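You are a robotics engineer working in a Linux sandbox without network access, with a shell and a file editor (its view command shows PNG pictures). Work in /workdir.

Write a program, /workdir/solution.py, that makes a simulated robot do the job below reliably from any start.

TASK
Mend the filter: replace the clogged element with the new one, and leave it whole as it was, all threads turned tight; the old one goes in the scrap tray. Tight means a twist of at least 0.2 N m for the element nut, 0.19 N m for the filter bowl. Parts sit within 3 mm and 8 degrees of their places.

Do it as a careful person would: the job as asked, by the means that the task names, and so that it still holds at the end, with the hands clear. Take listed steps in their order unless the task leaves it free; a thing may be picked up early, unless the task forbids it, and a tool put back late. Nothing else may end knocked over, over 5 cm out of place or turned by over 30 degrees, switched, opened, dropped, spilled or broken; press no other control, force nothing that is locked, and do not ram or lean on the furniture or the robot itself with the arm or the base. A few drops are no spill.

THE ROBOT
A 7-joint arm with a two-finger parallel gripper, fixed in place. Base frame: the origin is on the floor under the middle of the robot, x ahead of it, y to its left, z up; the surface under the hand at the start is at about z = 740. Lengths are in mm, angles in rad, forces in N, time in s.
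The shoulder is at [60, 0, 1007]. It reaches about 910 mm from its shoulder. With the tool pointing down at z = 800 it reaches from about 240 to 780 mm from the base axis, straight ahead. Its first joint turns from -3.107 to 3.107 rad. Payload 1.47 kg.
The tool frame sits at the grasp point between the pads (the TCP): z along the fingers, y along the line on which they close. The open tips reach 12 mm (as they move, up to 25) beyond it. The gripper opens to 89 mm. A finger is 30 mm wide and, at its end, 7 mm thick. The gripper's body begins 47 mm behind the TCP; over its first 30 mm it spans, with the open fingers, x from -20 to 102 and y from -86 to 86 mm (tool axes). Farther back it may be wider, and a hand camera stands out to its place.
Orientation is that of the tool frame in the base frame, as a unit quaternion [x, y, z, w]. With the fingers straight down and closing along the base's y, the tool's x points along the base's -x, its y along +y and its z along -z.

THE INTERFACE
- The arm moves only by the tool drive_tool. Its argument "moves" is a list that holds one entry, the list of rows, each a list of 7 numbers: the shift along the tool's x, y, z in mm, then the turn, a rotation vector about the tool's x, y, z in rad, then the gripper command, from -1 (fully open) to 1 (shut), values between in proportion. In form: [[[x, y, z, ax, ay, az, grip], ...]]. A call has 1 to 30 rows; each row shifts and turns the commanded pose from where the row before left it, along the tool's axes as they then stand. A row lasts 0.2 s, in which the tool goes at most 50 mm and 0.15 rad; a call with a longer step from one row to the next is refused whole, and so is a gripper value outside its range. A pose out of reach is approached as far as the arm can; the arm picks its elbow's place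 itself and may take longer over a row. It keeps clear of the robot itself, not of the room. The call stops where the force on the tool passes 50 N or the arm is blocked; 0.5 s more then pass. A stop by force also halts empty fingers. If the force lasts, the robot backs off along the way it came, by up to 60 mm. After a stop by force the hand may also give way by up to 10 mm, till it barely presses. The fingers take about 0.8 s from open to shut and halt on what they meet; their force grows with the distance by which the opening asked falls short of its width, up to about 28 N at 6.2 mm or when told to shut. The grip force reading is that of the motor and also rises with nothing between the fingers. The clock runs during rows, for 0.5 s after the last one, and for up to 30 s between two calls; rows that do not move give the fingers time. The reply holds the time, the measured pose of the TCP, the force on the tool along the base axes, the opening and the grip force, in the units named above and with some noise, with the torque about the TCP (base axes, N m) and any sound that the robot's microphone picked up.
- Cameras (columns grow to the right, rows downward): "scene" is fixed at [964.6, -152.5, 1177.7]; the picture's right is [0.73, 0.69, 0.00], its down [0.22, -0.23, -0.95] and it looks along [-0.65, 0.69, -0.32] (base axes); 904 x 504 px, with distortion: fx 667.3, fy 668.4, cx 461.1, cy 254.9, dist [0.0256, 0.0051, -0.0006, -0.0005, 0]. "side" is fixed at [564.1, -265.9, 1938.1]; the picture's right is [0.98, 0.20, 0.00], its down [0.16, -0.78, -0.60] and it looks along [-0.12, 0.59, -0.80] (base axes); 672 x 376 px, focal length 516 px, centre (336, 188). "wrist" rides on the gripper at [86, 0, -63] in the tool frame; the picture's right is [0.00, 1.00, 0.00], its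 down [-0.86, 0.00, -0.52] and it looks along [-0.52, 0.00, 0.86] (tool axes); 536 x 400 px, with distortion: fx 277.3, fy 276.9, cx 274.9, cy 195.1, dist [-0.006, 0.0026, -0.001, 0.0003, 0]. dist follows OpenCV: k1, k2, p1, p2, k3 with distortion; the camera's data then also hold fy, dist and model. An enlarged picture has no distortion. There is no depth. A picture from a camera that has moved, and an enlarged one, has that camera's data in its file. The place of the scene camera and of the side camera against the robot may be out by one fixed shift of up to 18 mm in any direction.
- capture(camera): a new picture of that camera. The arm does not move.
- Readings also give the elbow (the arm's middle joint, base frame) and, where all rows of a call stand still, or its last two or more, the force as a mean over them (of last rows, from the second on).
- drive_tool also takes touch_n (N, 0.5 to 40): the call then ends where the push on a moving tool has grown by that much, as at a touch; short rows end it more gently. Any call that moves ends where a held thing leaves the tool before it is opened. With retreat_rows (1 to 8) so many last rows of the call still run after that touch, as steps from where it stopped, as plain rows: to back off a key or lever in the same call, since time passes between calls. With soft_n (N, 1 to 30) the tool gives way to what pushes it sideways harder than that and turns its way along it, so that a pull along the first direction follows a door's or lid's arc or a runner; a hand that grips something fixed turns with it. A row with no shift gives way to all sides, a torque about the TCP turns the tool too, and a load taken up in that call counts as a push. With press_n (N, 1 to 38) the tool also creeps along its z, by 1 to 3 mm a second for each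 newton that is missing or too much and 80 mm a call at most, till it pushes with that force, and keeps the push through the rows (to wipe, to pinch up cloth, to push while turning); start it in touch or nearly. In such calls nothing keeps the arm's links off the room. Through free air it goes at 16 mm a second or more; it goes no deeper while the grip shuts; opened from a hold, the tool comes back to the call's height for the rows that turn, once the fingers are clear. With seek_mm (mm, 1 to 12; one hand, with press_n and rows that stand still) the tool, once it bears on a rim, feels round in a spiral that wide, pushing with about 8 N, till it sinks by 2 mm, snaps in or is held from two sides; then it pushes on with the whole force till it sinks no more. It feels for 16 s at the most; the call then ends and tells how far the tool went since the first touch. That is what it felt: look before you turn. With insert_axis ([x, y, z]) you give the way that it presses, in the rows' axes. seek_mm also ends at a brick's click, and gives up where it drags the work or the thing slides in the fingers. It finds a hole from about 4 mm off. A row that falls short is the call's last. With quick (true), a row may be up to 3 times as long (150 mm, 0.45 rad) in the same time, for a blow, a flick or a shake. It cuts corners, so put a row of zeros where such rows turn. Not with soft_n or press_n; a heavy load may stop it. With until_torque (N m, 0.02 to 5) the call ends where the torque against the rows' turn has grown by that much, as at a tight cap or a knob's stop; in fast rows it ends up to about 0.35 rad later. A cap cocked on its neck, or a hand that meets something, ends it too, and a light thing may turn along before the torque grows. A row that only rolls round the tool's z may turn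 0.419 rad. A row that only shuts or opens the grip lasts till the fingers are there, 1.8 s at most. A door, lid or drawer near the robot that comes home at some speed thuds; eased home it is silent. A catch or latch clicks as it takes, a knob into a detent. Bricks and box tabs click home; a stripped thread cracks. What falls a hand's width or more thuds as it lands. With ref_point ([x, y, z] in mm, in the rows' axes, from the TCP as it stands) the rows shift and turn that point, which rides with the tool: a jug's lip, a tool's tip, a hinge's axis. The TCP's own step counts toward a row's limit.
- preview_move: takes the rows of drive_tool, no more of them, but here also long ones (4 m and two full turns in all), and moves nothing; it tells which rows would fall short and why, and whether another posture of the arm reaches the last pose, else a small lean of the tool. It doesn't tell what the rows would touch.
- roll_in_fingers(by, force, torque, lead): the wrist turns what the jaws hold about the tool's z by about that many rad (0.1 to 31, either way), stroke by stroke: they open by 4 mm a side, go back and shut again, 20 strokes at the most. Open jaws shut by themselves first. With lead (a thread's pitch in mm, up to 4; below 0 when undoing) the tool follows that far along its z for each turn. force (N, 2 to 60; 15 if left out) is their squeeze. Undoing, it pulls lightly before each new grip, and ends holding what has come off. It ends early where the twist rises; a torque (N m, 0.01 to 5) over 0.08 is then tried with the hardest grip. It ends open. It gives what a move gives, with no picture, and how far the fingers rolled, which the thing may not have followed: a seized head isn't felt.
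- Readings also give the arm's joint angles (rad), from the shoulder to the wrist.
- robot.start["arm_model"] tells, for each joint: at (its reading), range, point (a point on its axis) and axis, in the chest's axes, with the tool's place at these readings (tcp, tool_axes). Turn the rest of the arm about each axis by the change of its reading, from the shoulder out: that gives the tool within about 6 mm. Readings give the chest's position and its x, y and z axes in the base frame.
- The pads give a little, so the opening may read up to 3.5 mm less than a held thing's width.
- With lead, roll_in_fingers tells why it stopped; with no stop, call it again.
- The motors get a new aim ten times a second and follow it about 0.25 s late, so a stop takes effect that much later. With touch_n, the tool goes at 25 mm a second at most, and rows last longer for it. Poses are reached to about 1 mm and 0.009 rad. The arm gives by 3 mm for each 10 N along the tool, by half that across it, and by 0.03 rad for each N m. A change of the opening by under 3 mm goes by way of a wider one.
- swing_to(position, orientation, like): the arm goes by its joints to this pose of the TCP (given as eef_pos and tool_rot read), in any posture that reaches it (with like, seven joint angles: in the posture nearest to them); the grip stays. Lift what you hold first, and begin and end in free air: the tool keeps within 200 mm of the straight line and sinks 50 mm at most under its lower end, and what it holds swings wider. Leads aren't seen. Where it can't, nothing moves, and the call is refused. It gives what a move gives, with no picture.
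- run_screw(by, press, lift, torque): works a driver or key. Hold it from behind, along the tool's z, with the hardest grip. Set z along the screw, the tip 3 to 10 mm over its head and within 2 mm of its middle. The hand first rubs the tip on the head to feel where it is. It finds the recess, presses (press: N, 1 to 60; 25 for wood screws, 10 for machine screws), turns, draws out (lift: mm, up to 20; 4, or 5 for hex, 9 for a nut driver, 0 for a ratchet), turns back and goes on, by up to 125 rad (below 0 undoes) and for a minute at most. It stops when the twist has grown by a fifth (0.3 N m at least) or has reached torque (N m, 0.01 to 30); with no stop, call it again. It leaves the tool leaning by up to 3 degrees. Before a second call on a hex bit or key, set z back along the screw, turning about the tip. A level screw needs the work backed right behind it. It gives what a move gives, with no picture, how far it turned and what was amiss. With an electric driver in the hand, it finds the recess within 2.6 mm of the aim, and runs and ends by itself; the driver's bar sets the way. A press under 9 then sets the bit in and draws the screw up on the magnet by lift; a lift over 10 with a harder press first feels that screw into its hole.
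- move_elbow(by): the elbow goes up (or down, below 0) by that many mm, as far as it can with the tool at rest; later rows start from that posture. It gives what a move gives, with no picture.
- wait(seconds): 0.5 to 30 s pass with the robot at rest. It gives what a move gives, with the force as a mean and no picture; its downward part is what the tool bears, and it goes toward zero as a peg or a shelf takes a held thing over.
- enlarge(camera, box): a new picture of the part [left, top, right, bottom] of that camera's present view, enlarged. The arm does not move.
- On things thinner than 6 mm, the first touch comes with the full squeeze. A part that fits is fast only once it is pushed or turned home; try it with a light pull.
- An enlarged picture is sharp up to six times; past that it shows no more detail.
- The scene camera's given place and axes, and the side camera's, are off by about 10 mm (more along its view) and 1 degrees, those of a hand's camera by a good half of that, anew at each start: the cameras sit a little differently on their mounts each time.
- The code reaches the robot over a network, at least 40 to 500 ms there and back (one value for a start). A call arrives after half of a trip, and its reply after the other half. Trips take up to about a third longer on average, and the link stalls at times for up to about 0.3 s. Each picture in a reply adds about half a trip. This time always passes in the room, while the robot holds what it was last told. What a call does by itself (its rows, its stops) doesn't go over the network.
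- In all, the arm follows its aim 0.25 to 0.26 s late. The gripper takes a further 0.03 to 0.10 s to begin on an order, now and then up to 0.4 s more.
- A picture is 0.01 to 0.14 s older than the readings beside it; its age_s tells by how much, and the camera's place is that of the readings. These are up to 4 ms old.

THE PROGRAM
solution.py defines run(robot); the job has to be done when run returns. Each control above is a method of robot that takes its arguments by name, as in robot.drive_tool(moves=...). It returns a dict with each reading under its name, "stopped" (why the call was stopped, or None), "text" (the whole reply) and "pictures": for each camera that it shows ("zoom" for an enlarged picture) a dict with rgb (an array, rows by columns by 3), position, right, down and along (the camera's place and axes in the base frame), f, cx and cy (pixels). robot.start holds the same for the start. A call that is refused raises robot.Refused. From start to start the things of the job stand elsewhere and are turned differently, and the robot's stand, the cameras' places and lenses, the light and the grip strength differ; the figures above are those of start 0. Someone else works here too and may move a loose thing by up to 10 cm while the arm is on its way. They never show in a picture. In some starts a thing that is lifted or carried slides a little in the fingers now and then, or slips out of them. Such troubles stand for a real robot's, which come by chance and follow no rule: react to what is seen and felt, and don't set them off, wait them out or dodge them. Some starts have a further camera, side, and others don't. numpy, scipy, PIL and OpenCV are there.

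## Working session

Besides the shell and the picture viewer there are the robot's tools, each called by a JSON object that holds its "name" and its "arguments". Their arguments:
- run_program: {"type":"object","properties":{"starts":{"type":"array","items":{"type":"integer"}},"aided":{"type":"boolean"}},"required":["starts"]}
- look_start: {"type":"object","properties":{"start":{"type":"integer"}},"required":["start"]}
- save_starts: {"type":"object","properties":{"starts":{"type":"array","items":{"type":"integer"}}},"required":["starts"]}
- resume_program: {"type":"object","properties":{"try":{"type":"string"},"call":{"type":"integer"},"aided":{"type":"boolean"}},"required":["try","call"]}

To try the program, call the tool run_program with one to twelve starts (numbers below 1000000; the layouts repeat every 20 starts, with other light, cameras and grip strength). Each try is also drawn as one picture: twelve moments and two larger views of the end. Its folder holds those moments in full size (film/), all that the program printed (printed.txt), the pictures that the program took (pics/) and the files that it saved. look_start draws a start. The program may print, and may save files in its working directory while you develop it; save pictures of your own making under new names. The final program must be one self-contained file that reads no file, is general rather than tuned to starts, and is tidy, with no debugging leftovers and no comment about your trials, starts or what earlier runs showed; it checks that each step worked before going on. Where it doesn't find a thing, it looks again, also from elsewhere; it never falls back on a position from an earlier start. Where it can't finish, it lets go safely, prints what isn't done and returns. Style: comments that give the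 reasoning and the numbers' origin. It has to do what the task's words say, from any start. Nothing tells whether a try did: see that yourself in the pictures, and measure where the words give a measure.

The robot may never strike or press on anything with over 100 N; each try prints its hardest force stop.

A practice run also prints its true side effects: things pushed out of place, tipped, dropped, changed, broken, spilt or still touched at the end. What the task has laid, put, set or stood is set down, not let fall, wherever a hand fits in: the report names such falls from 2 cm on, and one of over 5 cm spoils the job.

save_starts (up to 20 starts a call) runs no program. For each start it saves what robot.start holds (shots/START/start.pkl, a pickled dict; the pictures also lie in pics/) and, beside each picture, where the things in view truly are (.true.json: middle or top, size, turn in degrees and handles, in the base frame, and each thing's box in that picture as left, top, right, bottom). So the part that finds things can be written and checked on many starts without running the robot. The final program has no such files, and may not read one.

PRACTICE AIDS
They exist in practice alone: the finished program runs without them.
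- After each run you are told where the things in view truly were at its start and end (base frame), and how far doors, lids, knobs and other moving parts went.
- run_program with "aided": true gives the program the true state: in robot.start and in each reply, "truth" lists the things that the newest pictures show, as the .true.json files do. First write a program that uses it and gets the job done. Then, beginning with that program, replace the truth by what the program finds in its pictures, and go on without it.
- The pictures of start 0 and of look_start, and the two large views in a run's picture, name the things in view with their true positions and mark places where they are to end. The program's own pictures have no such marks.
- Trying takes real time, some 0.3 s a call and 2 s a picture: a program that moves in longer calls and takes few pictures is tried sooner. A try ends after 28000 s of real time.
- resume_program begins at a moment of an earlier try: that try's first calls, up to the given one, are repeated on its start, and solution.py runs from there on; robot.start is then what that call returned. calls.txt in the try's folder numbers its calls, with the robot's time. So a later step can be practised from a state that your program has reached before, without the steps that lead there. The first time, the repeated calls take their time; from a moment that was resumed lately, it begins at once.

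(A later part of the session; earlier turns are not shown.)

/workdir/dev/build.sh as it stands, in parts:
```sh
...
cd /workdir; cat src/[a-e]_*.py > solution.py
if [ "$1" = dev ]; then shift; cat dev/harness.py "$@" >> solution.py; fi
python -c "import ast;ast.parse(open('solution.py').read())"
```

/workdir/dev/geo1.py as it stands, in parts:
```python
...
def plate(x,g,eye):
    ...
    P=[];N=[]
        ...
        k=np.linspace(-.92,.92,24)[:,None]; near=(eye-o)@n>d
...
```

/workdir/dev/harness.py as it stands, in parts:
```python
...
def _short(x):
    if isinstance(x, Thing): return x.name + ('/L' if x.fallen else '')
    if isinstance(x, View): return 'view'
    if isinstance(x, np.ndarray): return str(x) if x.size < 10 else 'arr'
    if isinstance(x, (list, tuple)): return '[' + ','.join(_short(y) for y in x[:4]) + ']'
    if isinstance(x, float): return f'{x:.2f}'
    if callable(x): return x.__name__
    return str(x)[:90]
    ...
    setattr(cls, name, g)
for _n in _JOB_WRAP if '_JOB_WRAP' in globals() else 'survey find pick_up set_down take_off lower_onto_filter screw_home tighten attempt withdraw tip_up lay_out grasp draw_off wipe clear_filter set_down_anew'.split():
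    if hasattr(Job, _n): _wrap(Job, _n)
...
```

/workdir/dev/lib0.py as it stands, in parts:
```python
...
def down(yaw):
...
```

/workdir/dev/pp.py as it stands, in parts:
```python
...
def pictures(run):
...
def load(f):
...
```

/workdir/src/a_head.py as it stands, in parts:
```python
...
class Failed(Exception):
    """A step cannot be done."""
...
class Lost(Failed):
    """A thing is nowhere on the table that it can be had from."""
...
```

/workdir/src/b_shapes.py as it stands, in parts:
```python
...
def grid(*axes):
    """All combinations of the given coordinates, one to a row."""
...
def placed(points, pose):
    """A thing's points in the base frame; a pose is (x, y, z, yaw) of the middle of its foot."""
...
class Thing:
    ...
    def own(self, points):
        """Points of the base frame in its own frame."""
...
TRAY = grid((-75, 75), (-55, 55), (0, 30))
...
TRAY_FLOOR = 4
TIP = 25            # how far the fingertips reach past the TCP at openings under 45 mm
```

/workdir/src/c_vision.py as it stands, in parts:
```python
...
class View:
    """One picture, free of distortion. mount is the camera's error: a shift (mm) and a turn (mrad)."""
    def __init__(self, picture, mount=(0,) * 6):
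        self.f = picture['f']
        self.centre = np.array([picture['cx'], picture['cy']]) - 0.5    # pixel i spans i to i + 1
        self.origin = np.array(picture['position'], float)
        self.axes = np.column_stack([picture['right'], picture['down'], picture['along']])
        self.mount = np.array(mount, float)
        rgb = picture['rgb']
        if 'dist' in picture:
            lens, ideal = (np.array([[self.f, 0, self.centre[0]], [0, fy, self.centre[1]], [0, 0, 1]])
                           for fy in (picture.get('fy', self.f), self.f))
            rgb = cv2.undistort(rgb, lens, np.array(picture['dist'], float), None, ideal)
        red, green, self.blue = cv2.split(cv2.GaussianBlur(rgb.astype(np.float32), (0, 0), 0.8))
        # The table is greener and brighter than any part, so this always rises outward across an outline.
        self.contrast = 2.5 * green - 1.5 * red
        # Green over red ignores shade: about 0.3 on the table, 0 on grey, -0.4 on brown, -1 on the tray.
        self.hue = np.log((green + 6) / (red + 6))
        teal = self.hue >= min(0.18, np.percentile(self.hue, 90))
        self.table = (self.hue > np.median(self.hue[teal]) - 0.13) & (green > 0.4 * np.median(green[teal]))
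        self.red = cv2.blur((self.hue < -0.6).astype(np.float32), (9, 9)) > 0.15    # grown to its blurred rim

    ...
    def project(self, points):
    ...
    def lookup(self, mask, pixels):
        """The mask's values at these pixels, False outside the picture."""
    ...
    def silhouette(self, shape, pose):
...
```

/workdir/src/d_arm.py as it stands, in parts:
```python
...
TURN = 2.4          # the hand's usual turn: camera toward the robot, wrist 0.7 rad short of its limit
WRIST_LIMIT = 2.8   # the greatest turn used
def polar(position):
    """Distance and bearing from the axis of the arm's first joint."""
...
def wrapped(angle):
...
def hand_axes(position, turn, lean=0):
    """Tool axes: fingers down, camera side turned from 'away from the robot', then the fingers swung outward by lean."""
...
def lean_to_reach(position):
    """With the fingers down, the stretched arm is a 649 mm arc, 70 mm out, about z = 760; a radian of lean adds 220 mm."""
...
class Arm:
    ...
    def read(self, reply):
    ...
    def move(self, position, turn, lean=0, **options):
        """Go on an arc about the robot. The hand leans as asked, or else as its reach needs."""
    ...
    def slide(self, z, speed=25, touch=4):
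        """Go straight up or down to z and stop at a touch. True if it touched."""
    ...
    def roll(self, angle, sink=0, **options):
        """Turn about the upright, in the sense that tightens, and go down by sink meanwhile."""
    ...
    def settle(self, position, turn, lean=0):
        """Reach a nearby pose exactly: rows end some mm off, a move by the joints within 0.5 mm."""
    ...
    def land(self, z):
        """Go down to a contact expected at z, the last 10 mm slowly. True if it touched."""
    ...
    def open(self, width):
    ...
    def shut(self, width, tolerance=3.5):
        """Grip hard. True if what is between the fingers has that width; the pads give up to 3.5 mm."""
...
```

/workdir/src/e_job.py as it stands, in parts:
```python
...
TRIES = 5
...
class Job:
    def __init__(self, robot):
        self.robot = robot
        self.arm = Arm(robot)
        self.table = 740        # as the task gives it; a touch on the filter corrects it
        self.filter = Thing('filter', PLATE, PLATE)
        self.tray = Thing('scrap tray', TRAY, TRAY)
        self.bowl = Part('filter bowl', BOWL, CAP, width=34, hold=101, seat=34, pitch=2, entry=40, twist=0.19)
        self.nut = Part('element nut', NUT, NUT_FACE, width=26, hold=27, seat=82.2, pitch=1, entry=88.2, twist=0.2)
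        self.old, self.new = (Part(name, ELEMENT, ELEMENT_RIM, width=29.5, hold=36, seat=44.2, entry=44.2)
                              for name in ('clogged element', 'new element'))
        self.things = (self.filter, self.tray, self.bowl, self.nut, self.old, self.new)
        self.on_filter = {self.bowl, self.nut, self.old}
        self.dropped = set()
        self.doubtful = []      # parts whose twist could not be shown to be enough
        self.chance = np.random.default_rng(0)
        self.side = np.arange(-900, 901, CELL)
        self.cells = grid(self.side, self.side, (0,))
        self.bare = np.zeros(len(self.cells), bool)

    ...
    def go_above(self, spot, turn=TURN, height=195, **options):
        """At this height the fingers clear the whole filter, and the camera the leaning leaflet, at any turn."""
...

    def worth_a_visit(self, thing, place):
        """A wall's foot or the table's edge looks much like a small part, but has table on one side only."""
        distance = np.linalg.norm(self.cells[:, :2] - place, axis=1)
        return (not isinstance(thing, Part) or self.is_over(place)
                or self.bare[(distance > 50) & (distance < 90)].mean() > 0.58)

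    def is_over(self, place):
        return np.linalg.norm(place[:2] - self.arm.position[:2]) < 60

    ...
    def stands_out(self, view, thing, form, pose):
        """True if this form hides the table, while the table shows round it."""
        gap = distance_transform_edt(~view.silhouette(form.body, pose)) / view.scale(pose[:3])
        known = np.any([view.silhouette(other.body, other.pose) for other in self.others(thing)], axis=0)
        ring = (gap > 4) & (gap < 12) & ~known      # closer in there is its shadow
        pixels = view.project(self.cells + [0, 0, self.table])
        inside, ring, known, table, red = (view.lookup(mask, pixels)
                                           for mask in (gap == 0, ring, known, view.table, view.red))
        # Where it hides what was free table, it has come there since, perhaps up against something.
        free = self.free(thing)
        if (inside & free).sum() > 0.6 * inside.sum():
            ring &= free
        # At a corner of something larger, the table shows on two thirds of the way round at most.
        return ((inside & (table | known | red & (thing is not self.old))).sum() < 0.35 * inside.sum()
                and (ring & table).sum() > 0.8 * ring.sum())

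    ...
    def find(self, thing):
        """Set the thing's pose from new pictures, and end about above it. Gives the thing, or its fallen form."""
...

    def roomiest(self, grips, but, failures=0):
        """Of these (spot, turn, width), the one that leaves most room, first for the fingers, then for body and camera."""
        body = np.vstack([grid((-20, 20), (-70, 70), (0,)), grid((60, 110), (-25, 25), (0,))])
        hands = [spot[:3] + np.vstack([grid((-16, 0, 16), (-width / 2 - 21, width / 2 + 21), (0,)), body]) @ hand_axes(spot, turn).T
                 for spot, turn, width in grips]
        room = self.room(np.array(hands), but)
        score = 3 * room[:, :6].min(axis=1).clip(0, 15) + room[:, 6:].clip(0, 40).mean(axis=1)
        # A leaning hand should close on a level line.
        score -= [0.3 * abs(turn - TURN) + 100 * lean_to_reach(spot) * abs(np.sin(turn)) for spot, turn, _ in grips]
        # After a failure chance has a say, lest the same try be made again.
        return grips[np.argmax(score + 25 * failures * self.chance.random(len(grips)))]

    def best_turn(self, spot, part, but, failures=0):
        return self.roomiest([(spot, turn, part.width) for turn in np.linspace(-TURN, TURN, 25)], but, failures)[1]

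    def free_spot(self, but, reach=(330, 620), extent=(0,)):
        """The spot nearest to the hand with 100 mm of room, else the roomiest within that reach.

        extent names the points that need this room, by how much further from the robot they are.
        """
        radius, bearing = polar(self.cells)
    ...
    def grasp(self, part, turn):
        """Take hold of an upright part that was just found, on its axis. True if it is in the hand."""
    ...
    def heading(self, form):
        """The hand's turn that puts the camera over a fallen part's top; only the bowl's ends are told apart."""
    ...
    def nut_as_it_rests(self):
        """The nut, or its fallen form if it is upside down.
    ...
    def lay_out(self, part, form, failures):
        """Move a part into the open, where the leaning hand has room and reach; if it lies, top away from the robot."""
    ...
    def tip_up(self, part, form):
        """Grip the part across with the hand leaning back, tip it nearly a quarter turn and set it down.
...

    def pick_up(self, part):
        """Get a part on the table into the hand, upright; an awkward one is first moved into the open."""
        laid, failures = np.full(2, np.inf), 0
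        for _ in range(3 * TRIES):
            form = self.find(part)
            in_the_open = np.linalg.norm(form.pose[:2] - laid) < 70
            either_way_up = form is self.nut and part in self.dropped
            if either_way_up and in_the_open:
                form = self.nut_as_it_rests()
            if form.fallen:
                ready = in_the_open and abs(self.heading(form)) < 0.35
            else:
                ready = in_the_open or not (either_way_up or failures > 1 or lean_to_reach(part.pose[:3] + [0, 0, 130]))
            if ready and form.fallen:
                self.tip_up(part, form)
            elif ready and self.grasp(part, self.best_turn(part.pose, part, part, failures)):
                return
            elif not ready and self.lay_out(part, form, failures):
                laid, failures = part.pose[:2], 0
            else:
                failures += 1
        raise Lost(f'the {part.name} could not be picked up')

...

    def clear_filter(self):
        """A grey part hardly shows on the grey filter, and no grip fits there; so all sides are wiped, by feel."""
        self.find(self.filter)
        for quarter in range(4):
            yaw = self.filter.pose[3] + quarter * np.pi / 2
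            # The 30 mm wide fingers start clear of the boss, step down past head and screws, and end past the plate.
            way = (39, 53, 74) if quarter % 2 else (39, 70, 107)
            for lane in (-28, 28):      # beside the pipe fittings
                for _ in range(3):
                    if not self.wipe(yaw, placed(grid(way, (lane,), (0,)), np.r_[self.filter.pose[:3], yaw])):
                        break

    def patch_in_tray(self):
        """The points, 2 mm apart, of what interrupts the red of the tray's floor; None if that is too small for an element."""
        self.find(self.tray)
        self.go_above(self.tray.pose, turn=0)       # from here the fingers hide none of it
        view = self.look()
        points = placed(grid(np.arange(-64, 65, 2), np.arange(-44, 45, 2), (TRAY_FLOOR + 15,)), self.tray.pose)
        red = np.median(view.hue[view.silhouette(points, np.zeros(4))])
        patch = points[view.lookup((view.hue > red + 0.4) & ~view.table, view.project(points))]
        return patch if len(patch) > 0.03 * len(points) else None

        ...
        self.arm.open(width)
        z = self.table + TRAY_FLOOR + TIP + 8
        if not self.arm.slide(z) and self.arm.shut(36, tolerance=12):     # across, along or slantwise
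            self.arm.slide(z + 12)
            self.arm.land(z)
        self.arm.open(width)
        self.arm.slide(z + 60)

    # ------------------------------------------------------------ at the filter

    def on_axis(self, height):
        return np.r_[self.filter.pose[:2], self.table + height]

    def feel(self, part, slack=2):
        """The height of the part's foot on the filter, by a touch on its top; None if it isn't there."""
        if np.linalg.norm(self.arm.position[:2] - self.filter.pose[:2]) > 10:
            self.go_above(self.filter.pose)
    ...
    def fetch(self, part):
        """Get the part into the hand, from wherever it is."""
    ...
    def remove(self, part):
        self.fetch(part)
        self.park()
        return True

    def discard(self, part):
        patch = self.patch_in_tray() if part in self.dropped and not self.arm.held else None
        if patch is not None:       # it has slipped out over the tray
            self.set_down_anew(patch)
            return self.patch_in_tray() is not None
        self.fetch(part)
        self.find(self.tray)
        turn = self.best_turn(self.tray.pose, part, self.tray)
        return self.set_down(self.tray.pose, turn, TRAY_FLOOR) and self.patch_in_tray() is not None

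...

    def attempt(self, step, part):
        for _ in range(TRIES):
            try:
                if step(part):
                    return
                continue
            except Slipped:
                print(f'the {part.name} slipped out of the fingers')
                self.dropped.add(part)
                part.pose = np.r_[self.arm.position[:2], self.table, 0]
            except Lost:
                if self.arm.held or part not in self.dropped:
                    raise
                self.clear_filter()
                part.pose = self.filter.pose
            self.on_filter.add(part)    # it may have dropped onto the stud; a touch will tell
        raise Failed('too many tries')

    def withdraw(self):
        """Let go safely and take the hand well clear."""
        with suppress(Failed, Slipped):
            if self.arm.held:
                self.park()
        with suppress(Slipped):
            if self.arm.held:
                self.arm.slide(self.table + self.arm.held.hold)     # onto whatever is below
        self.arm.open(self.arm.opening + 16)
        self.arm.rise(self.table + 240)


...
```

View /workdir/dev/m1.png

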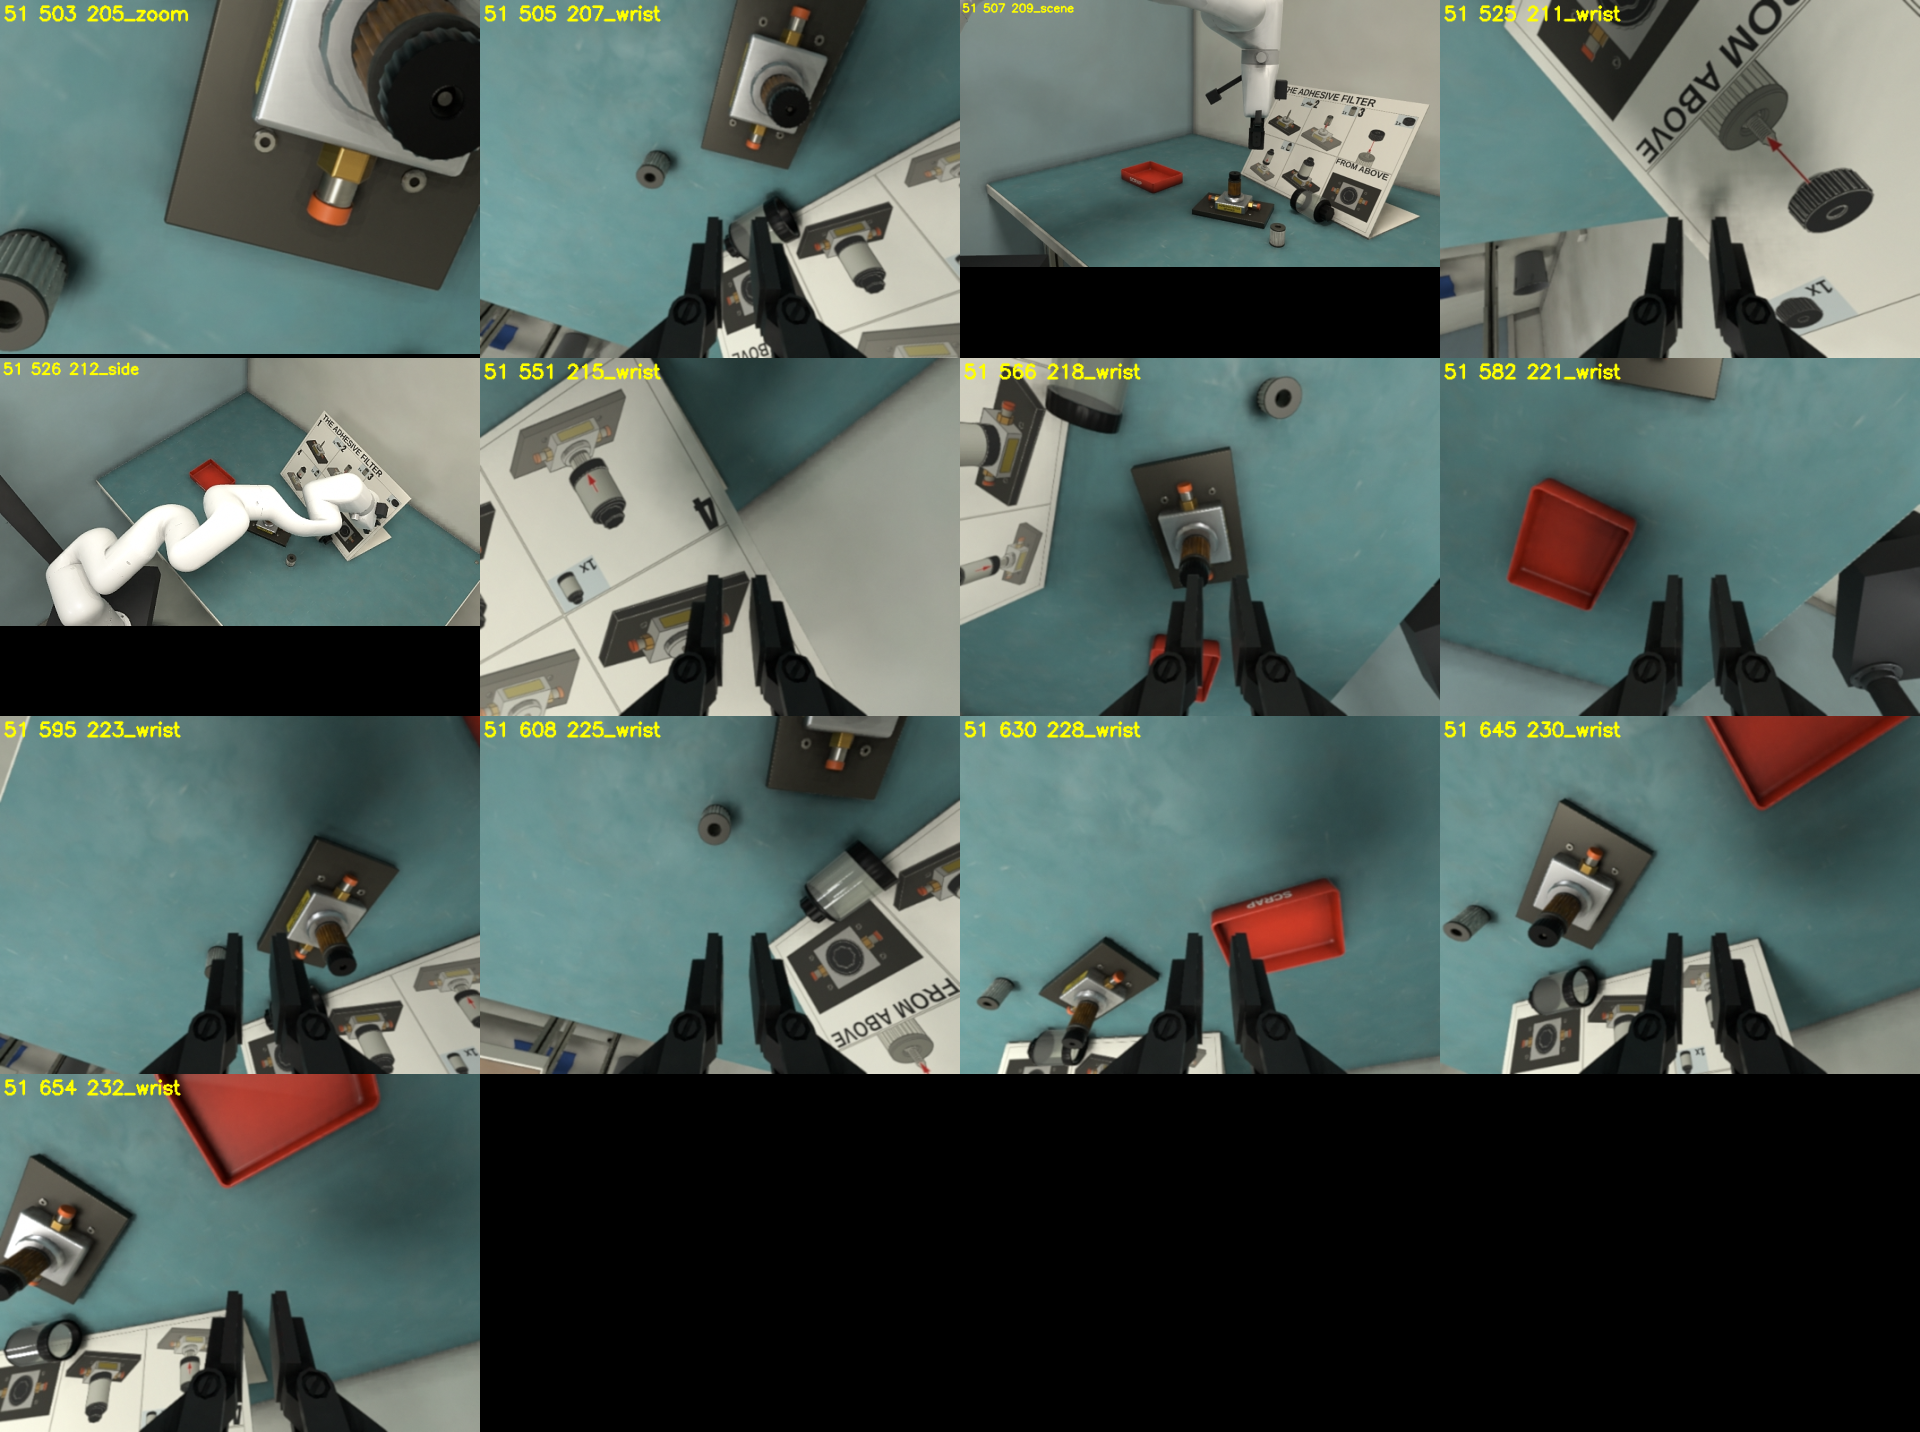

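View /workdir/dev/m.png

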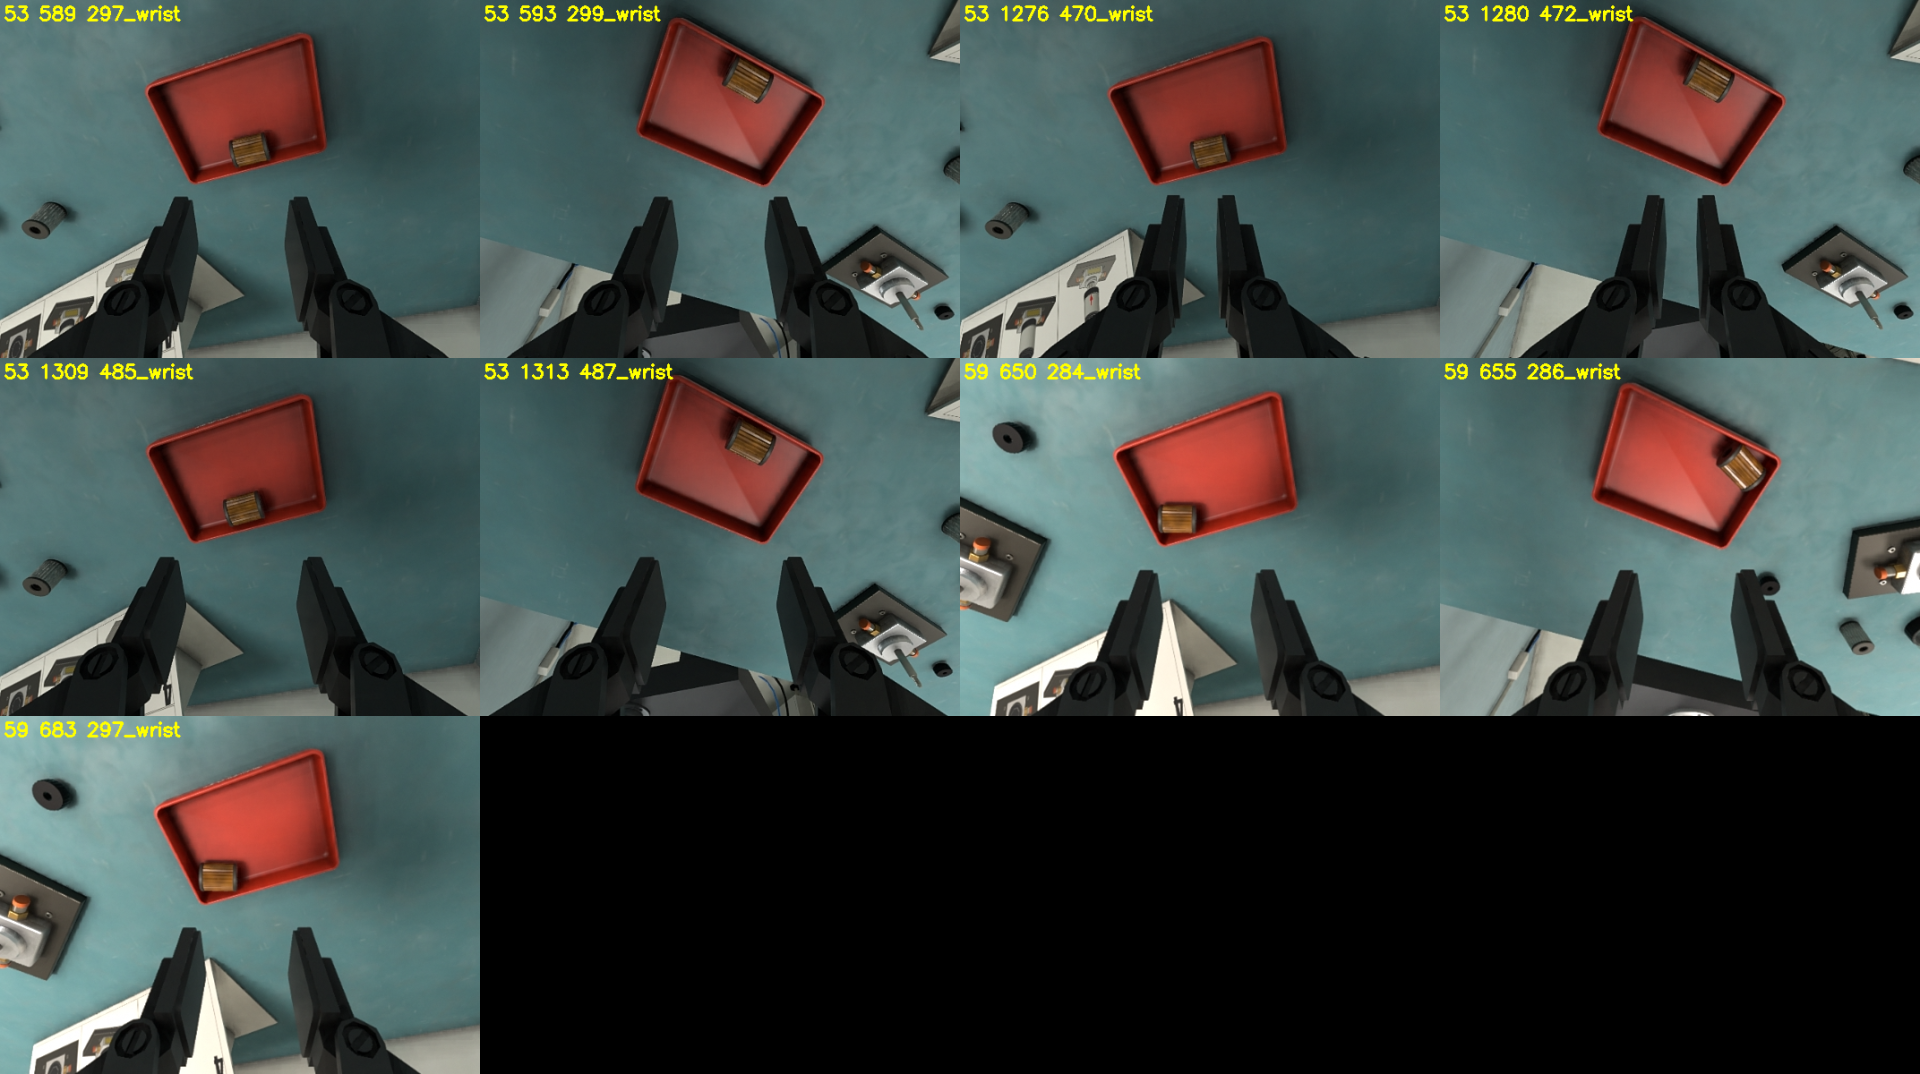

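```bash
cd /workdir; cat > dev/t9.py <<'E'
import sys,re; sys.path.insert(0,'dev')
from pp import *
exec(''.join(open(f).read() for f in sorted(glob.glob('/workdir/src/[a-e]_*.py'))))
for run in sorted(glob.glob('runs/021_*')):
    L=open(run+'/log.txt').read(); mount=np.array(re.findall(r'mount \[(.*?)\]',L)[-1].split(),float); P=pictures(run)
    for m in re.finditer(r'([\d.]+) +find -> scrap tray pose \[(.*?)\]',L):
        t=float(m.group(1)); pose=np.array(m.group(2).split(),float)
        for tt,f in P:
            if -0.1<tt-t<5 and 'wrist' in f:
                p=load(f); v=View(p,mount)
                pts=placed(grid(np.arange(-64,65,2),np.arange(-44,45,2),(19,)),pose); px=v.project(pts)
                sil=v.silhouette(pts,np.zeros(4))
                if sil.sum()<3000: continue
                r,g,b=cv2.split(cv2.GaussianBlur(p['rgb'].astype(np.float32),(0,0),.8)); y=np.log((g+6)/(b+6))
                A=(v.hue>np.median(v.hue[sil])+.4)&~v.table; out=[v.lookup(A,px).sum()]
                for th in (.15,.2,.25,.3): out.append(v.lookup((A|(y>np.median(y[sil])+th)&(v.hue>np.median(v.hue[sil]))),px).sum())
                print(run[-2:],tt,out,np.median(v.hue[sil]).round(2))
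E
python dev/t9.py
```

```text
48 110.8 [np.int64(11), np.int64(11), np.int64(11), np.int64(11), np.int64(11)] -1.07
49 152.7 [np.int64(0), np.int64(0), np.int64(0), np.int64(0), np.int64(0)] -0.94
50 104.8 [np.int64(8), np.int64(8), np.int64(8), np.int64(8), np.int64(8)] -0.99
51 120.5 [np.int64(0), np.int64(0), np.int64(0), np.int64(0), np.int64(0)] -0.86
52 128.6 [np.int64(0), np.int64(0), np.int64(0), np.int64(0), np.int64(0)] -0.78
53 107.6 [np.int64(0), np.int64(0), np.int64(0), np.int64(0), np.int64(0)] -0.8
53 571.8 [np.int64(2), np.int64(2), np.int64(2), np.int64(2), np.int64(2)] -0.91
53 589.1 [np.int64(210), np.int64(228), np.int64(225), np.int64(222), np.int64(220)] -0.87
53 593.0 [np.int64(88), np.int64(215), np.int64(212), np.int64(205), np.int64(198)] -0.7
53 1276.5 [np.int64(219), np.int64(233), np.int64(231), np.int64(230), np.int64(226)] -0.89
53 1280.5 [np.int64(93), np.int64(215), np.int64(210), np.int64(207), np.int64(203)] -0.7
53 1309.0 [np.int64(240), np.int64(256), np.int64(252), np.int64(249), np.int64(244)] -0.89
53 1313.1 [np.int64(113), np.int64(227), np.int64(226), np.int64(219), np.int64(218)] -0.71
54 123.2 [np.int64(2), np.int64(2), np.int64(2), np.int64(2), np.int64(2)] -0.92
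55 129.6 [np.int64(3), np.int64(3), np.int64(3), np.int64(3), np.int64(3)] -0.99
56 144.1 [np.int64(8), np.int64(8), np.int64(8), np.int64(8), np.int64(8)] -1.01
57 118.5 [np.int64(0), np.int64(0), np.int64(0), np.int64(0), np.int64(0)] -0.87
58 122.6 [np.int64(2), np.int64(2), np.int64(2), np.int64(2), np.int64(2)] -1.09
59 139.8 [np.int64(0), np.int64(0), np.int64(0), np.int64(0), np.int64(0)] -0.87
59 625.7 [np.int64(2), np.int64(2), np.int64(2), np.int64(2), np.int64(2)] -0.93
59 649.6 [np.int64(269), np.int64(294), np.int64(289), np.int64(287), np.int64(285)] -0.92
59 682.9 [np.int64(270), np.int64(293), np.int64(290), np.int64(287), np.int64(285)] -0.92
59 687.2 [np.int64(173), np.int64(270), np.int64(267), np.int64(264), np.int64(259)] -0.8
```

```bash
cd /workdir; python - <<'E'
def sub(f,a,b):
    s=open(f).read(); assert s.count(a)==1,(f,a,s.count(a)); open(f,'w').write(s.replace(a,b))
def cut(f,a,b,new):
    s=open(f).read(); i=s.index(a); j=s.index(b,i); open(f,'w').write(s[:i]+new+s[j:])
A,B,C,D,E=('src/'+x for x in ('a_head.py','b_shapes.py','c_vision.py','d_arm.py','e_job.py'))
sub(C,'''        teal = self.hue >=''','''        self.yellow = np.log((green + 6) / (self.blue + 6))
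        teal = self.hue >=''')
sub(E,"        self.chance = np.random.default_rng(0)\n","")
cut(E,'    def worth_a_visit(','    def is_over(','''    def worth_a_visit(self, thing, place):
        """A wall's foot or the table's edge looks much like a small part, but never was bare, and has table on one side only."""
        distance = np.linalg.norm(self.cells[:, :2] - place, axis=1)
        return (not isinstance(thing, Part) or self.is_over(place) or self.bare[distance < 12].all()
                or self.bare[(distance > 50) & (distance < 90)].mean() > 0.58)

''')
sub(E,"(inside & free).sum() > 0.6 * inside.sum()","(inside & free).sum() > 0.45 * inside.sum()")
cut(E,'    def roomiest(','    def best_turn(','''    def roomiest(self, grips, but, failures=0):
        """Of these (spot, turn, width), the one that leaves most room for fingers, camera and body.

        After failures it is the next best at a clearly different turn, lest the same try be made again.
        """
        camera, body = grid((60, 110), (-25, 25), (0,)), grid((-20, 20), (-70, 70), (0,))
        hands = [spot[:3] + np.vstack([grid((-16, 0, 16), (-width / 2 - 21, width / 2 + 21), (0,)), camera, body])
                 @ hand_axes(spot, turn).T for spot, turn, width in grips]
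        room = self.room(np.array(hands), but)
        score = (3 * room[:, :6].min(axis=1).clip(0, 15) + 2 * room[:, 6:10].min(axis=1).clip(0, 10)
                 + room[:, 6:].clip(0, 40).mean(axis=1))
        # A leaning hand should close on a level line.
        score -= [0.3 * abs(turn - TURN) + 100 * lean_to_reach(spot) * abs(np.sin(turn)) for spot, turn, _ in grips]
        ranked = []
        for k in np.argsort(-score):
            if all(abs(grips[k][1] - turn) > 0.5 for _, turn, _ in ranked):
                ranked.append(grips[k])
        return ranked[failures % len(ranked)]

''')
cut(E,'    def pick_up(','    def clear_filter(','''    def drag(self, level, goal, turn):
        """Lower the fingertips to that level and draw them to the goal. True if they came down on something.

        They push what lies ahead of them, and take what lies under them along with about 5 N.
        """
        touched = self.arm.slide(self.table + level + TIP, touch=3)
        if touched:
            self.arm.roll(0, sink=1.5)
        self.arm.move(np.r_[goal[:2], self.arm.aim[2]], turn, touch_n=10)
        return touched

    def start_drag(self, spot, turn):
        self.go_above(spot, turn)
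        self.arm.open(14)
        self.arm.settle(np.r_[spot[:2], self.table + 185], turn)

    def drag_toward(self, spot, goal):
        """Get a part away from what it lies against, by 60 mm at most. At this turn the hand juts out least."""
        way = (goal - spot)[:2]
        self.start_drag(spot, WRIST_LIMIT)
        self.drag(10, spot[:2] + way * min(1, 60 / max(np.linalg.norm(way), 1)), WRIST_LIMIT)

    def pick_up(self, part):
        """Get a part on the table into the hand, upright; an awkward one is first moved into the open."""
        laid, failures = np.full(2, np.inf), 0
        for _ in range(4 * TRIES):
            form = self.find(part)
            in_the_open = np.linalg.norm(form.pose[:2] - laid) < 70
            either_way_up = form is self.nut and part in self.dropped
            if either_way_up and in_the_open:
                form = self.nut_as_it_rests()
            if form.fallen:     # its shadow makes a nut on its rim look turned by up to 0.45 rad
                ready = in_the_open and abs(self.heading(form)) < 0.7
            else:
                ready = in_the_open or not (either_way_up or failures > 1 or lean_to_reach(part.pose[:3] + [0, 0, 130]))
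            if failures > 2:
                self.drag_toward(form.pose[:3], self.free_spot(part))
                failures = 0
            elif ready and form.fallen:
                self.tip_up(part, form)
            elif ready and self.grasp(part, self.best_turn(part.pose, part, part, failures)):
                return
            elif not ready and self.lay_out(part, form, failures):
                laid, failures = part.pose[:2], 0
            else:
                failures += 1
        raise Lost(f'the {part.name} could not be picked up')

    def wipe(self, yaw, stations):
        """Draw the fingertips outward, 5 mm over the filter's head, then 6 over its plate. True if they felt something."""
        turns = yaw - polar(stations)[1]
        ways = [(stations[2], turn, 0) for turn in wrapped(turns[2] + np.array([0, np.pi])) if abs(turn) < WRIST_LIMIT]
        turns += self.roomiest(ways, None)[1] - turns[2]
        self.start_drag(stations[0], turns[0])
        return self.drag(39, stations[1], turns[1]) | self.drag(19, stations[2], turns[2])

''')
cut(E,'        red = np.median(view.hue[view.silhouette(points','    # ------------------------------------------------------------ at the filter','''        floor = view.silhouette(points, np.zeros(4))
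        greener, yellower = (shade - np.median(shade[floor]) for shade in (view.hue, view.yellow))
        # Sheen on the floor comes close to the pleats' hue, but not to their yellow.
        unlike = ((greener > 0.4) & ~view.table) | ((greener > 0) & (yellower > 0.2))
        patch = points[view.lookup(unlike, view.project(points))]
        return patch if len(patch) > 80 else None   # an element gives over 200, the empty tray under 20

    def set_down_anew(self, patch):
        """Lift an element that has fallen into the tray, and put it down. False if the fingers didn't fit in beside it."""
        ways = []
        for turn in np.linspace(-TURN, TURN, 25):
            axes = hand_axes(self.tray.pose, turn)
            low, high = np.percentile(patch @ axes, (2, 98), axis=0)
            middle, width = axes @ (low + high) / 2, high[1] - low[1] + 12
            corners = middle + grid((-15, 15), (-width / 2 - 7, width / 2 + 7), (0,)) @ axes.T
            ways.append(((TRAY.max(axis=0) - np.abs(self.tray.own(corners)))[:, :2].min(), turn, width, middle))
        _, turn, width, middle = max(ways, key=lambda way: way[:2])
        self.go_above(middle, turn)
        self.arm.open(width)
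        z = self.table + TRAY_FLOOR + TIP + 8
        gripped = not self.arm.slide(z) and self.arm.shut(36, tolerance=12)     # across, along or slantwise
        if gripped:
            self.arm.slide(z + 12)
            self.arm.land(z)
        self.arm.open(width)
        return gripped

    def fell_into_tray(self):
        """True if the clogged element lies in the tray; it is then set down there properly."""
        patch = self.patch_in_tray()
        for _ in range(TRIES):
            if patch is None or self.set_down_anew(patch):
                break
            self.drag_toward(patch.mean(axis=0), self.tray.pose[:3])
            patch = self.patch_in_tray()
        return patch is not None and self.patch_in_tray() is not None

''')
cut(E,"        patch = self.patch_in_tray() if part in","        self.fetch(part)","""        if part in self.dropped and not self.arm.held and self.fell_into_tray():
            return True
""")
cut(E,'    def attempt(','    def withdraw(','''    def attempt(self, step, part):
        """Repeat a step until it has worked."""
        wipes = 0
        for _ in range(2 * TRIES):
            try:
                if step(part):
                    return
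                continue
            except Slipped:
                print(f'the {part.name} slipped out of the fingers')
                self.dropped.add(part)
                part.pose = np.r_[self.arm.position[:2], self.table, 0]
            except Lost:
                if self.arm.held or part not in self.dropped or wipes == 2:
                    raise
                self.clear_filter()
                part.pose, wipes = self.filter.pose, wipes + 1
            self.on_filter.add(part)    # it may have dropped onto the stud; a touch will tell
        raise Failed('too many tries')

''')
sub('dev/harness.py',"wipe clear_filter","wipe drag_toward clear_filter")
sub('dev/harness.py',"str(x) if x.size < 10 else","str(x) if x.size < 10 and x.ndim == 1 else")
E
dev/build.sh dev
```

```text
(no output)
```

```bash
cd /workdir && ls && wc -l src/*.py && cat dev/build.sh && cat src/a_head.py src/b_shapes.py
```

```text
dev
pics
runs
shots
solution.py
src
src_015
src_017
src_019
start0
   31 src/a_head.py
   77 src/b_shapes.py
  150 src/c_vision.py
  186 src/d_arm.py
  710 src/e_job.py
 1154 total
#!/bin/bash
# build.sh            -> final program;  build.sh dev [extra files] -> with the logging harness
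cd /workdir; cat src/[a-e]_*.py > solution.py
if [ "$1" = dev ]; then shift; cat dev/harness.py "$@" >> solution.py; fi
python -c "import ast;ast.parse(open('solution.py').read())"
"""Mend the filter: bowl off, nut off, old element to the scrap tray, new element on, nut and bowl tight.

Things are found by their outlines against the teal table. The filter itself serves to calibrate the
hand camera, every approach is guarded by touch, and every step is checked by the finger opening, the
height of contact or the twist at the wrist. Units are mm, rad, N and N m.
"""
from contextlib import suppress
from dataclasses import dataclass, replace

import cv2
import numpy as np
from scipy.ndimage import distance_transform_edt, map_coordinates
from scipy.optimize import least_squares
from scipy.spatial.transform import Rotation


class Failed(Exception):
    """A step cannot be done."""


class Blocked(Failed):
    """Something is in the hand's way."""


class Lost(Failed):
    """A thing is nowhere on the table that it can be had from."""


class Slipped(Exception):
    """The held part has left the fingers."""


# ---------------------------------------------------------------- the things of the job

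def rings(*radius_height):
    """Corner points of a round body, from (radius, height) pairs."""
    angle = np.linspace(0, 2 * np.pi, 48, endpoint=False)
    return np.vstack([np.c_[r * np.cos(angle), r * np.sin(angle), np.full(48, z)] for r, z in radius_height])


def grid(*axes):
    """All combinations of the given coordinates, one to a row."""
    return np.stack(np.meshgrid(*axes, indexing='ij'), axis=-1).reshape(-1, len(axes)).astype(float)


def placed(points, pose):
    """A thing's points in the base frame; a pose is (x, y, z, yaw) of the middle of its foot."""
    c, s = np.cos(pose[3]), np.sin(pose[3])
    return points @ np.array([[c, s, 0], [-s, c, 0], [0, 0, 1]]) + pose[:3]


@dataclass(eq=False)
class Thing:
    name: str
    body: np.ndarray            # corners of its convex shape
    rim: np.ndarray             # corners of the piece that shows crisp edges; glossy flanks mirror the table
    pose: np.ndarray = None     # where it was last seen on the table, None while it is elsewhere
    fallen: bool = False

    @property
    def height(self):
        return self.body[:, 2].max()

    @property
    def radius(self):
        return np.hypot(*self.body[:, :2].T).max()

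    def own(self, points):
        """Points of the base frame in its own frame."""
        return placed(points - self.pose[:3], np.r_[0, 0, 0, -self.pose[3]])

    def covers(self, points):
        """Which of these points lie within its footprint."""
        return (np.abs(self.own(points)[..., :2]) <= self.body[:, :2].max(axis=0)).all(axis=-1)


@dataclass(eq=False)
class Part(Thing):
    width: float = 0            # where the fingers hold it
    hold: float = 0             # TCP above its foot when held
    seat: float = 0             # its foot above the table when it is home on the filter
    pitch: float = 0            # of its thread, if it has one
    entry: float = 0            # its foot above the table where that thread begins
    twist: float = 0            # what the task calls tight

    def on_its_side(self):
        """The part as it lies after a fall, its middle over the origin and its top toward x.

        It may have rolled up against the filter's plate, so the fingertips stay just above those 13 mm.
        """
        x, y, z = self.body.T
        body = np.c_[z - self.height / 2, y, x + self.radius]
        return Part(self.name, body, body, fallen=True, width=2 * self.radius, hold=TIP + 16)


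# Sizes were measured on the parts, by touch and from the hand camera's pictures.
PLATE = grid((-84.8, 84.8), (-51.85, 51.85), (0, 13.2))
TRAY = grid((-75, 75), (-55, 55), (0, 30))
BOWL = rings((28.5, 0), (27.3, 71), (17.5, 90))
CAP = rings((27.3, 68.5), (27.3, 71))
NUT = rings((13.3, 0), (13.3, 15))
NUT_FACE = rings((12.9, 15))
ELEMENT = rings((15, 0), (15, 38))
ELEMENT_RIM = rings((14.75, 0), (14.9, 37.4))
STUD_TIP = 94       # above the table
TRAY_FLOOR = 4
TIP = 25            # how far the fingertips reach past the TCP at openings under 45 mm
```

```bash
cd /workdir && cat src/c_vision.py
```

```text
# ---------------------------------------------------------------- pictures

class View:
    """One picture, free of distortion. mount is the camera's error: a shift (mm) and a turn (mrad)."""

    def __init__(self, picture, mount=(0,) * 6):
        self.f = picture['f']
        self.centre = np.array([picture['cx'], picture['cy']]) - 0.5    # pixel i spans i to i + 1
        self.origin = np.array(picture['position'], float)
        self.axes = np.column_stack([picture['right'], picture['down'], picture['along']])
        self.mount = np.array(mount, float)
        rgb = picture['rgb']
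        if 'dist' in picture:
            lens, ideal = (np.array([[self.f, 0, self.centre[0]], [0, fy, self.centre[1]], [0, 0, 1]])
                           for fy in (picture.get('fy', self.f), self.f))
            rgb = cv2.undistort(rgb, lens, np.array(picture['dist'], float), None, ideal)
        red, green, self.blue = cv2.split(cv2.GaussianBlur(rgb.astype(np.float32), (0, 0), 0.8))
        # The table is greener and brighter than any part, so this always rises outward across an outline.
        self.contrast = 2.5 * green - 1.5 * red
        # Green over red ignores shade: about 0.3 on the table, 0 on grey, -0.4 on brown, -1 on the tray.
        self.hue = np.log((green + 6) / (red + 6))
        self.yellow = np.log((green + 6) / (self.blue + 6))
        teal = self.hue >= min(0.18, np.percentile(self.hue, 90))
        self.table = (self.hue > np.median(self.hue[teal]) - 0.13) & (green > 0.4 * np.median(green[teal]))
        self.red = cv2.blur((self.hue < -0.6).astype(np.float32), (9, 9)) > 0.15    # grown to its blurred rim

    def local(self, points):
        turn = cv2.Rodrigues(self.mount[3:] / 1000)[0]
        return ((points - self.origin) @ self.axes - self.mount[:3]) @ turn

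    def project(self, points):
        q = self.local(points)
        return self.centre + self.f * q[..., :2] / np.maximum(q[..., 2:], 1)

    def scale(self, point):
        """Pixels to a millimetre at that point."""
        return self.f / max(self.local(point)[2], 1)

    def lookup(self, mask, pixels):
        """The mask's values at these pixels, False outside the picture."""
        u, v = np.moveaxis(np.rint(pixels).astype(int), -1, 0)
        rows, columns = mask.shape
        return mask[v.clip(0, rows - 1), u.clip(0, columns - 1)] & (u >= 0) & (u < columns) & (v >= 0) & (v < rows)

    def silhouette(self, shape, pose):
        mask = np.zeros(self.table.shape, np.uint8)
        return cv2.fillConvexPoly(mask, cv2.convexHull(self.project(placed(shape, pose)).astype(np.int32)), 1) > 0

    def outline(self, shape, pose, count):
        """Evenly spread points of the shape that form its outline here, and the outward normals in the picture."""
        pixels = self.project(placed(shape, pose))
        order = cv2.convexHull(pixels.astype(np.float32), returnPoints=False)[:, 0]
        order = np.append(order, order[0])
        sides = np.diff(pixels[order], axis=0)
        run = np.r_[0, np.cumsum(np.hypot(*sides.T))]
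        at = (np.arange(count) + 0.5) / count * run[-1]
        points = np.column_stack([np.interp(at, run, shape[order, k]) for k in range(3)])
        sides = sides[np.searchsorted(run, at) - 1]
        return points, sides[:, ::-1] * [1, -1] / np.hypot(*sides.T)[:, None]

    def edges(self, shape, pose, reach):
        """Outline points with the edge pixel found within reach (mm) of each, its normal, and their share of all."""
        points, normals = self.outline(shape, pose, 96)
        raised = points[:, 2] > 1       # the foot is blurred by its own shadow
        points, normals = points[raised], normals[raised]
        pixels = self.project(placed(points, pose))
        reach = np.ceil(reach * self.scale(placed(shape, pose).mean(axis=0))) + 1
        steps = np.arange(-reach, reach + 0.1, 0.5)
        lines = pixels[:, None] + steps[:, None] * normals[:, None]
        along = normals[:, None, ::-1] * [-1, 1]
        profile = np.mean([map_coordinates(self.contrast, (lines + k * along).T[::-1], order=1, cval=np.nan).T
                           for k in (-1.5, 0, 1.5)], axis=0)
        rise = np.nan_to_num(profile[:, 2:] - profile[:, :-2])
        peak = rise.argmax(axis=1).clip(1, rise.shape[1] - 2)
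        a, b, c = (rise[np.arange(len(peak)), peak + k] for k in (-1, 0, 1))
        shift = steps[peak + 1] + 0.25 * np.clip((a - c) / np.minimum(a - 2 * b + c, -1e-6), -1, 1)
        clear = b > 4                   # grey levels to a pixel; grain stays below that
        return points[clear], (pixels + shift[:, None] * normals)[clear], normals[clear], 1 / max(len(peak), 1)

    def misfit(self, edges, pose):
        """How far (mm) the outline at this pose lies outside each of the edges."""
        points, pixels, normals, _ = edges
        world = placed(points, pose)
        return np.sum((self.project(world) - pixels) * normals, axis=1) * self.local(world)[:, 2] / self.f

    def agreement(self, shape, pose, tolerance=0.4):
        """How well edges within the tolerance (mm) pin the outline in its least held direction; a full circle gives 1."""
        edges = _, _, normals, share = self.edges(shape, pose, 3 * tolerance)
        normals = normals[np.abs(self.misfit(edges, pose)) < tolerance]
        return 2 * share * np.linalg.eigvalsh(normals.T @ normals)[0]


def search(view, shape, yaws, coloured, spots, z):
    """Rough poses, best first, with the thing's colour just inside its outline and table just outside.

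    spots are the middles of 48 mm tiles; within a tile the outline is only shifted, not drawn anew.
    """
    step = np.clip(np.ptp(shape[:, 1]) / 12, 2.4, 6)
    offsets = grid(*[np.arange(-24 + step / 2, 24, step)] * 2, (0,))
    covered = ~view.table
    matches = []
    for spot in spots:
        middle = np.r_[spot, z + shape[:, 2].mean()]
        pixels = view.project(middle + offsets)
        if not view.lookup(covered, pixels).any():
            continue
        shifts = pixels - view.project(middle)
        margin = max(step * view.scale(middle), 2)
        best = (0, None)
        for yaw in yaws:
            pose = np.r_[spot, z, yaw]
            points, normals = view.outline(shape, pose, 40)
            pixels = view.project(placed(points, pose)) + shifts[:, None]
            # The narrow margin centres the match, the wide one forgives the grid's coarseness.
            score = np.mean([view.lookup(coloured, pixels - k * margin * normals)
                             & view.lookup(view.table, pixels + k * margin * normals) for k in (0.6, 1.6)], axis=(0, 2))
            if score.max() > best[0]:
                best = (score.max(), pose + np.r_[offsets[score.argmax()], 0])
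        if best[0] > 0.4:       # things partly hidden by another still reach this
            matches.append(best)
    return sorted(matches, key=lambda match: -match[0])


def fit(sights, values, reaches, prior):
    """Adjust values until outlines lie on the pictures' edges, looking less far (mm) in each round.

    sights(values) lists (view, shape, pose). prior is the spread expected of each value; it only
    matters for what the pictures leave open.
    """
    first = values = np.array(values, float)
    for reach in reaches:
        found = [view.edges(shape, pose, reach) for view, shape, pose in sights(values)]
        width = max(reach / 6, 0.12)    # edges further off than this count less and less

        def residuals(trial):
            misfits = [view.misfit(edges, pose) for (view, _, pose), edges in zip(sights(trial), found)]
            return np.concatenate(misfits + [0.1 * (trial - first) / prior])

        values = least_squares(residuals, values, loss='cauchy', f_scale=width, x_scale=prior).x
    return values


def fit_pose(view, shape, pose, reaches=(8, 4, 2, 1)):
    """Refine place and yaw of a thing whose height is known."""
    def posed(values):
        return pose + np.insert(values, 2, 0)

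    return posed(fit(lambda values: [(view, shape, posed(values))], np.zeros(3), reaches, np.array([10, 10, 0.1])))
```

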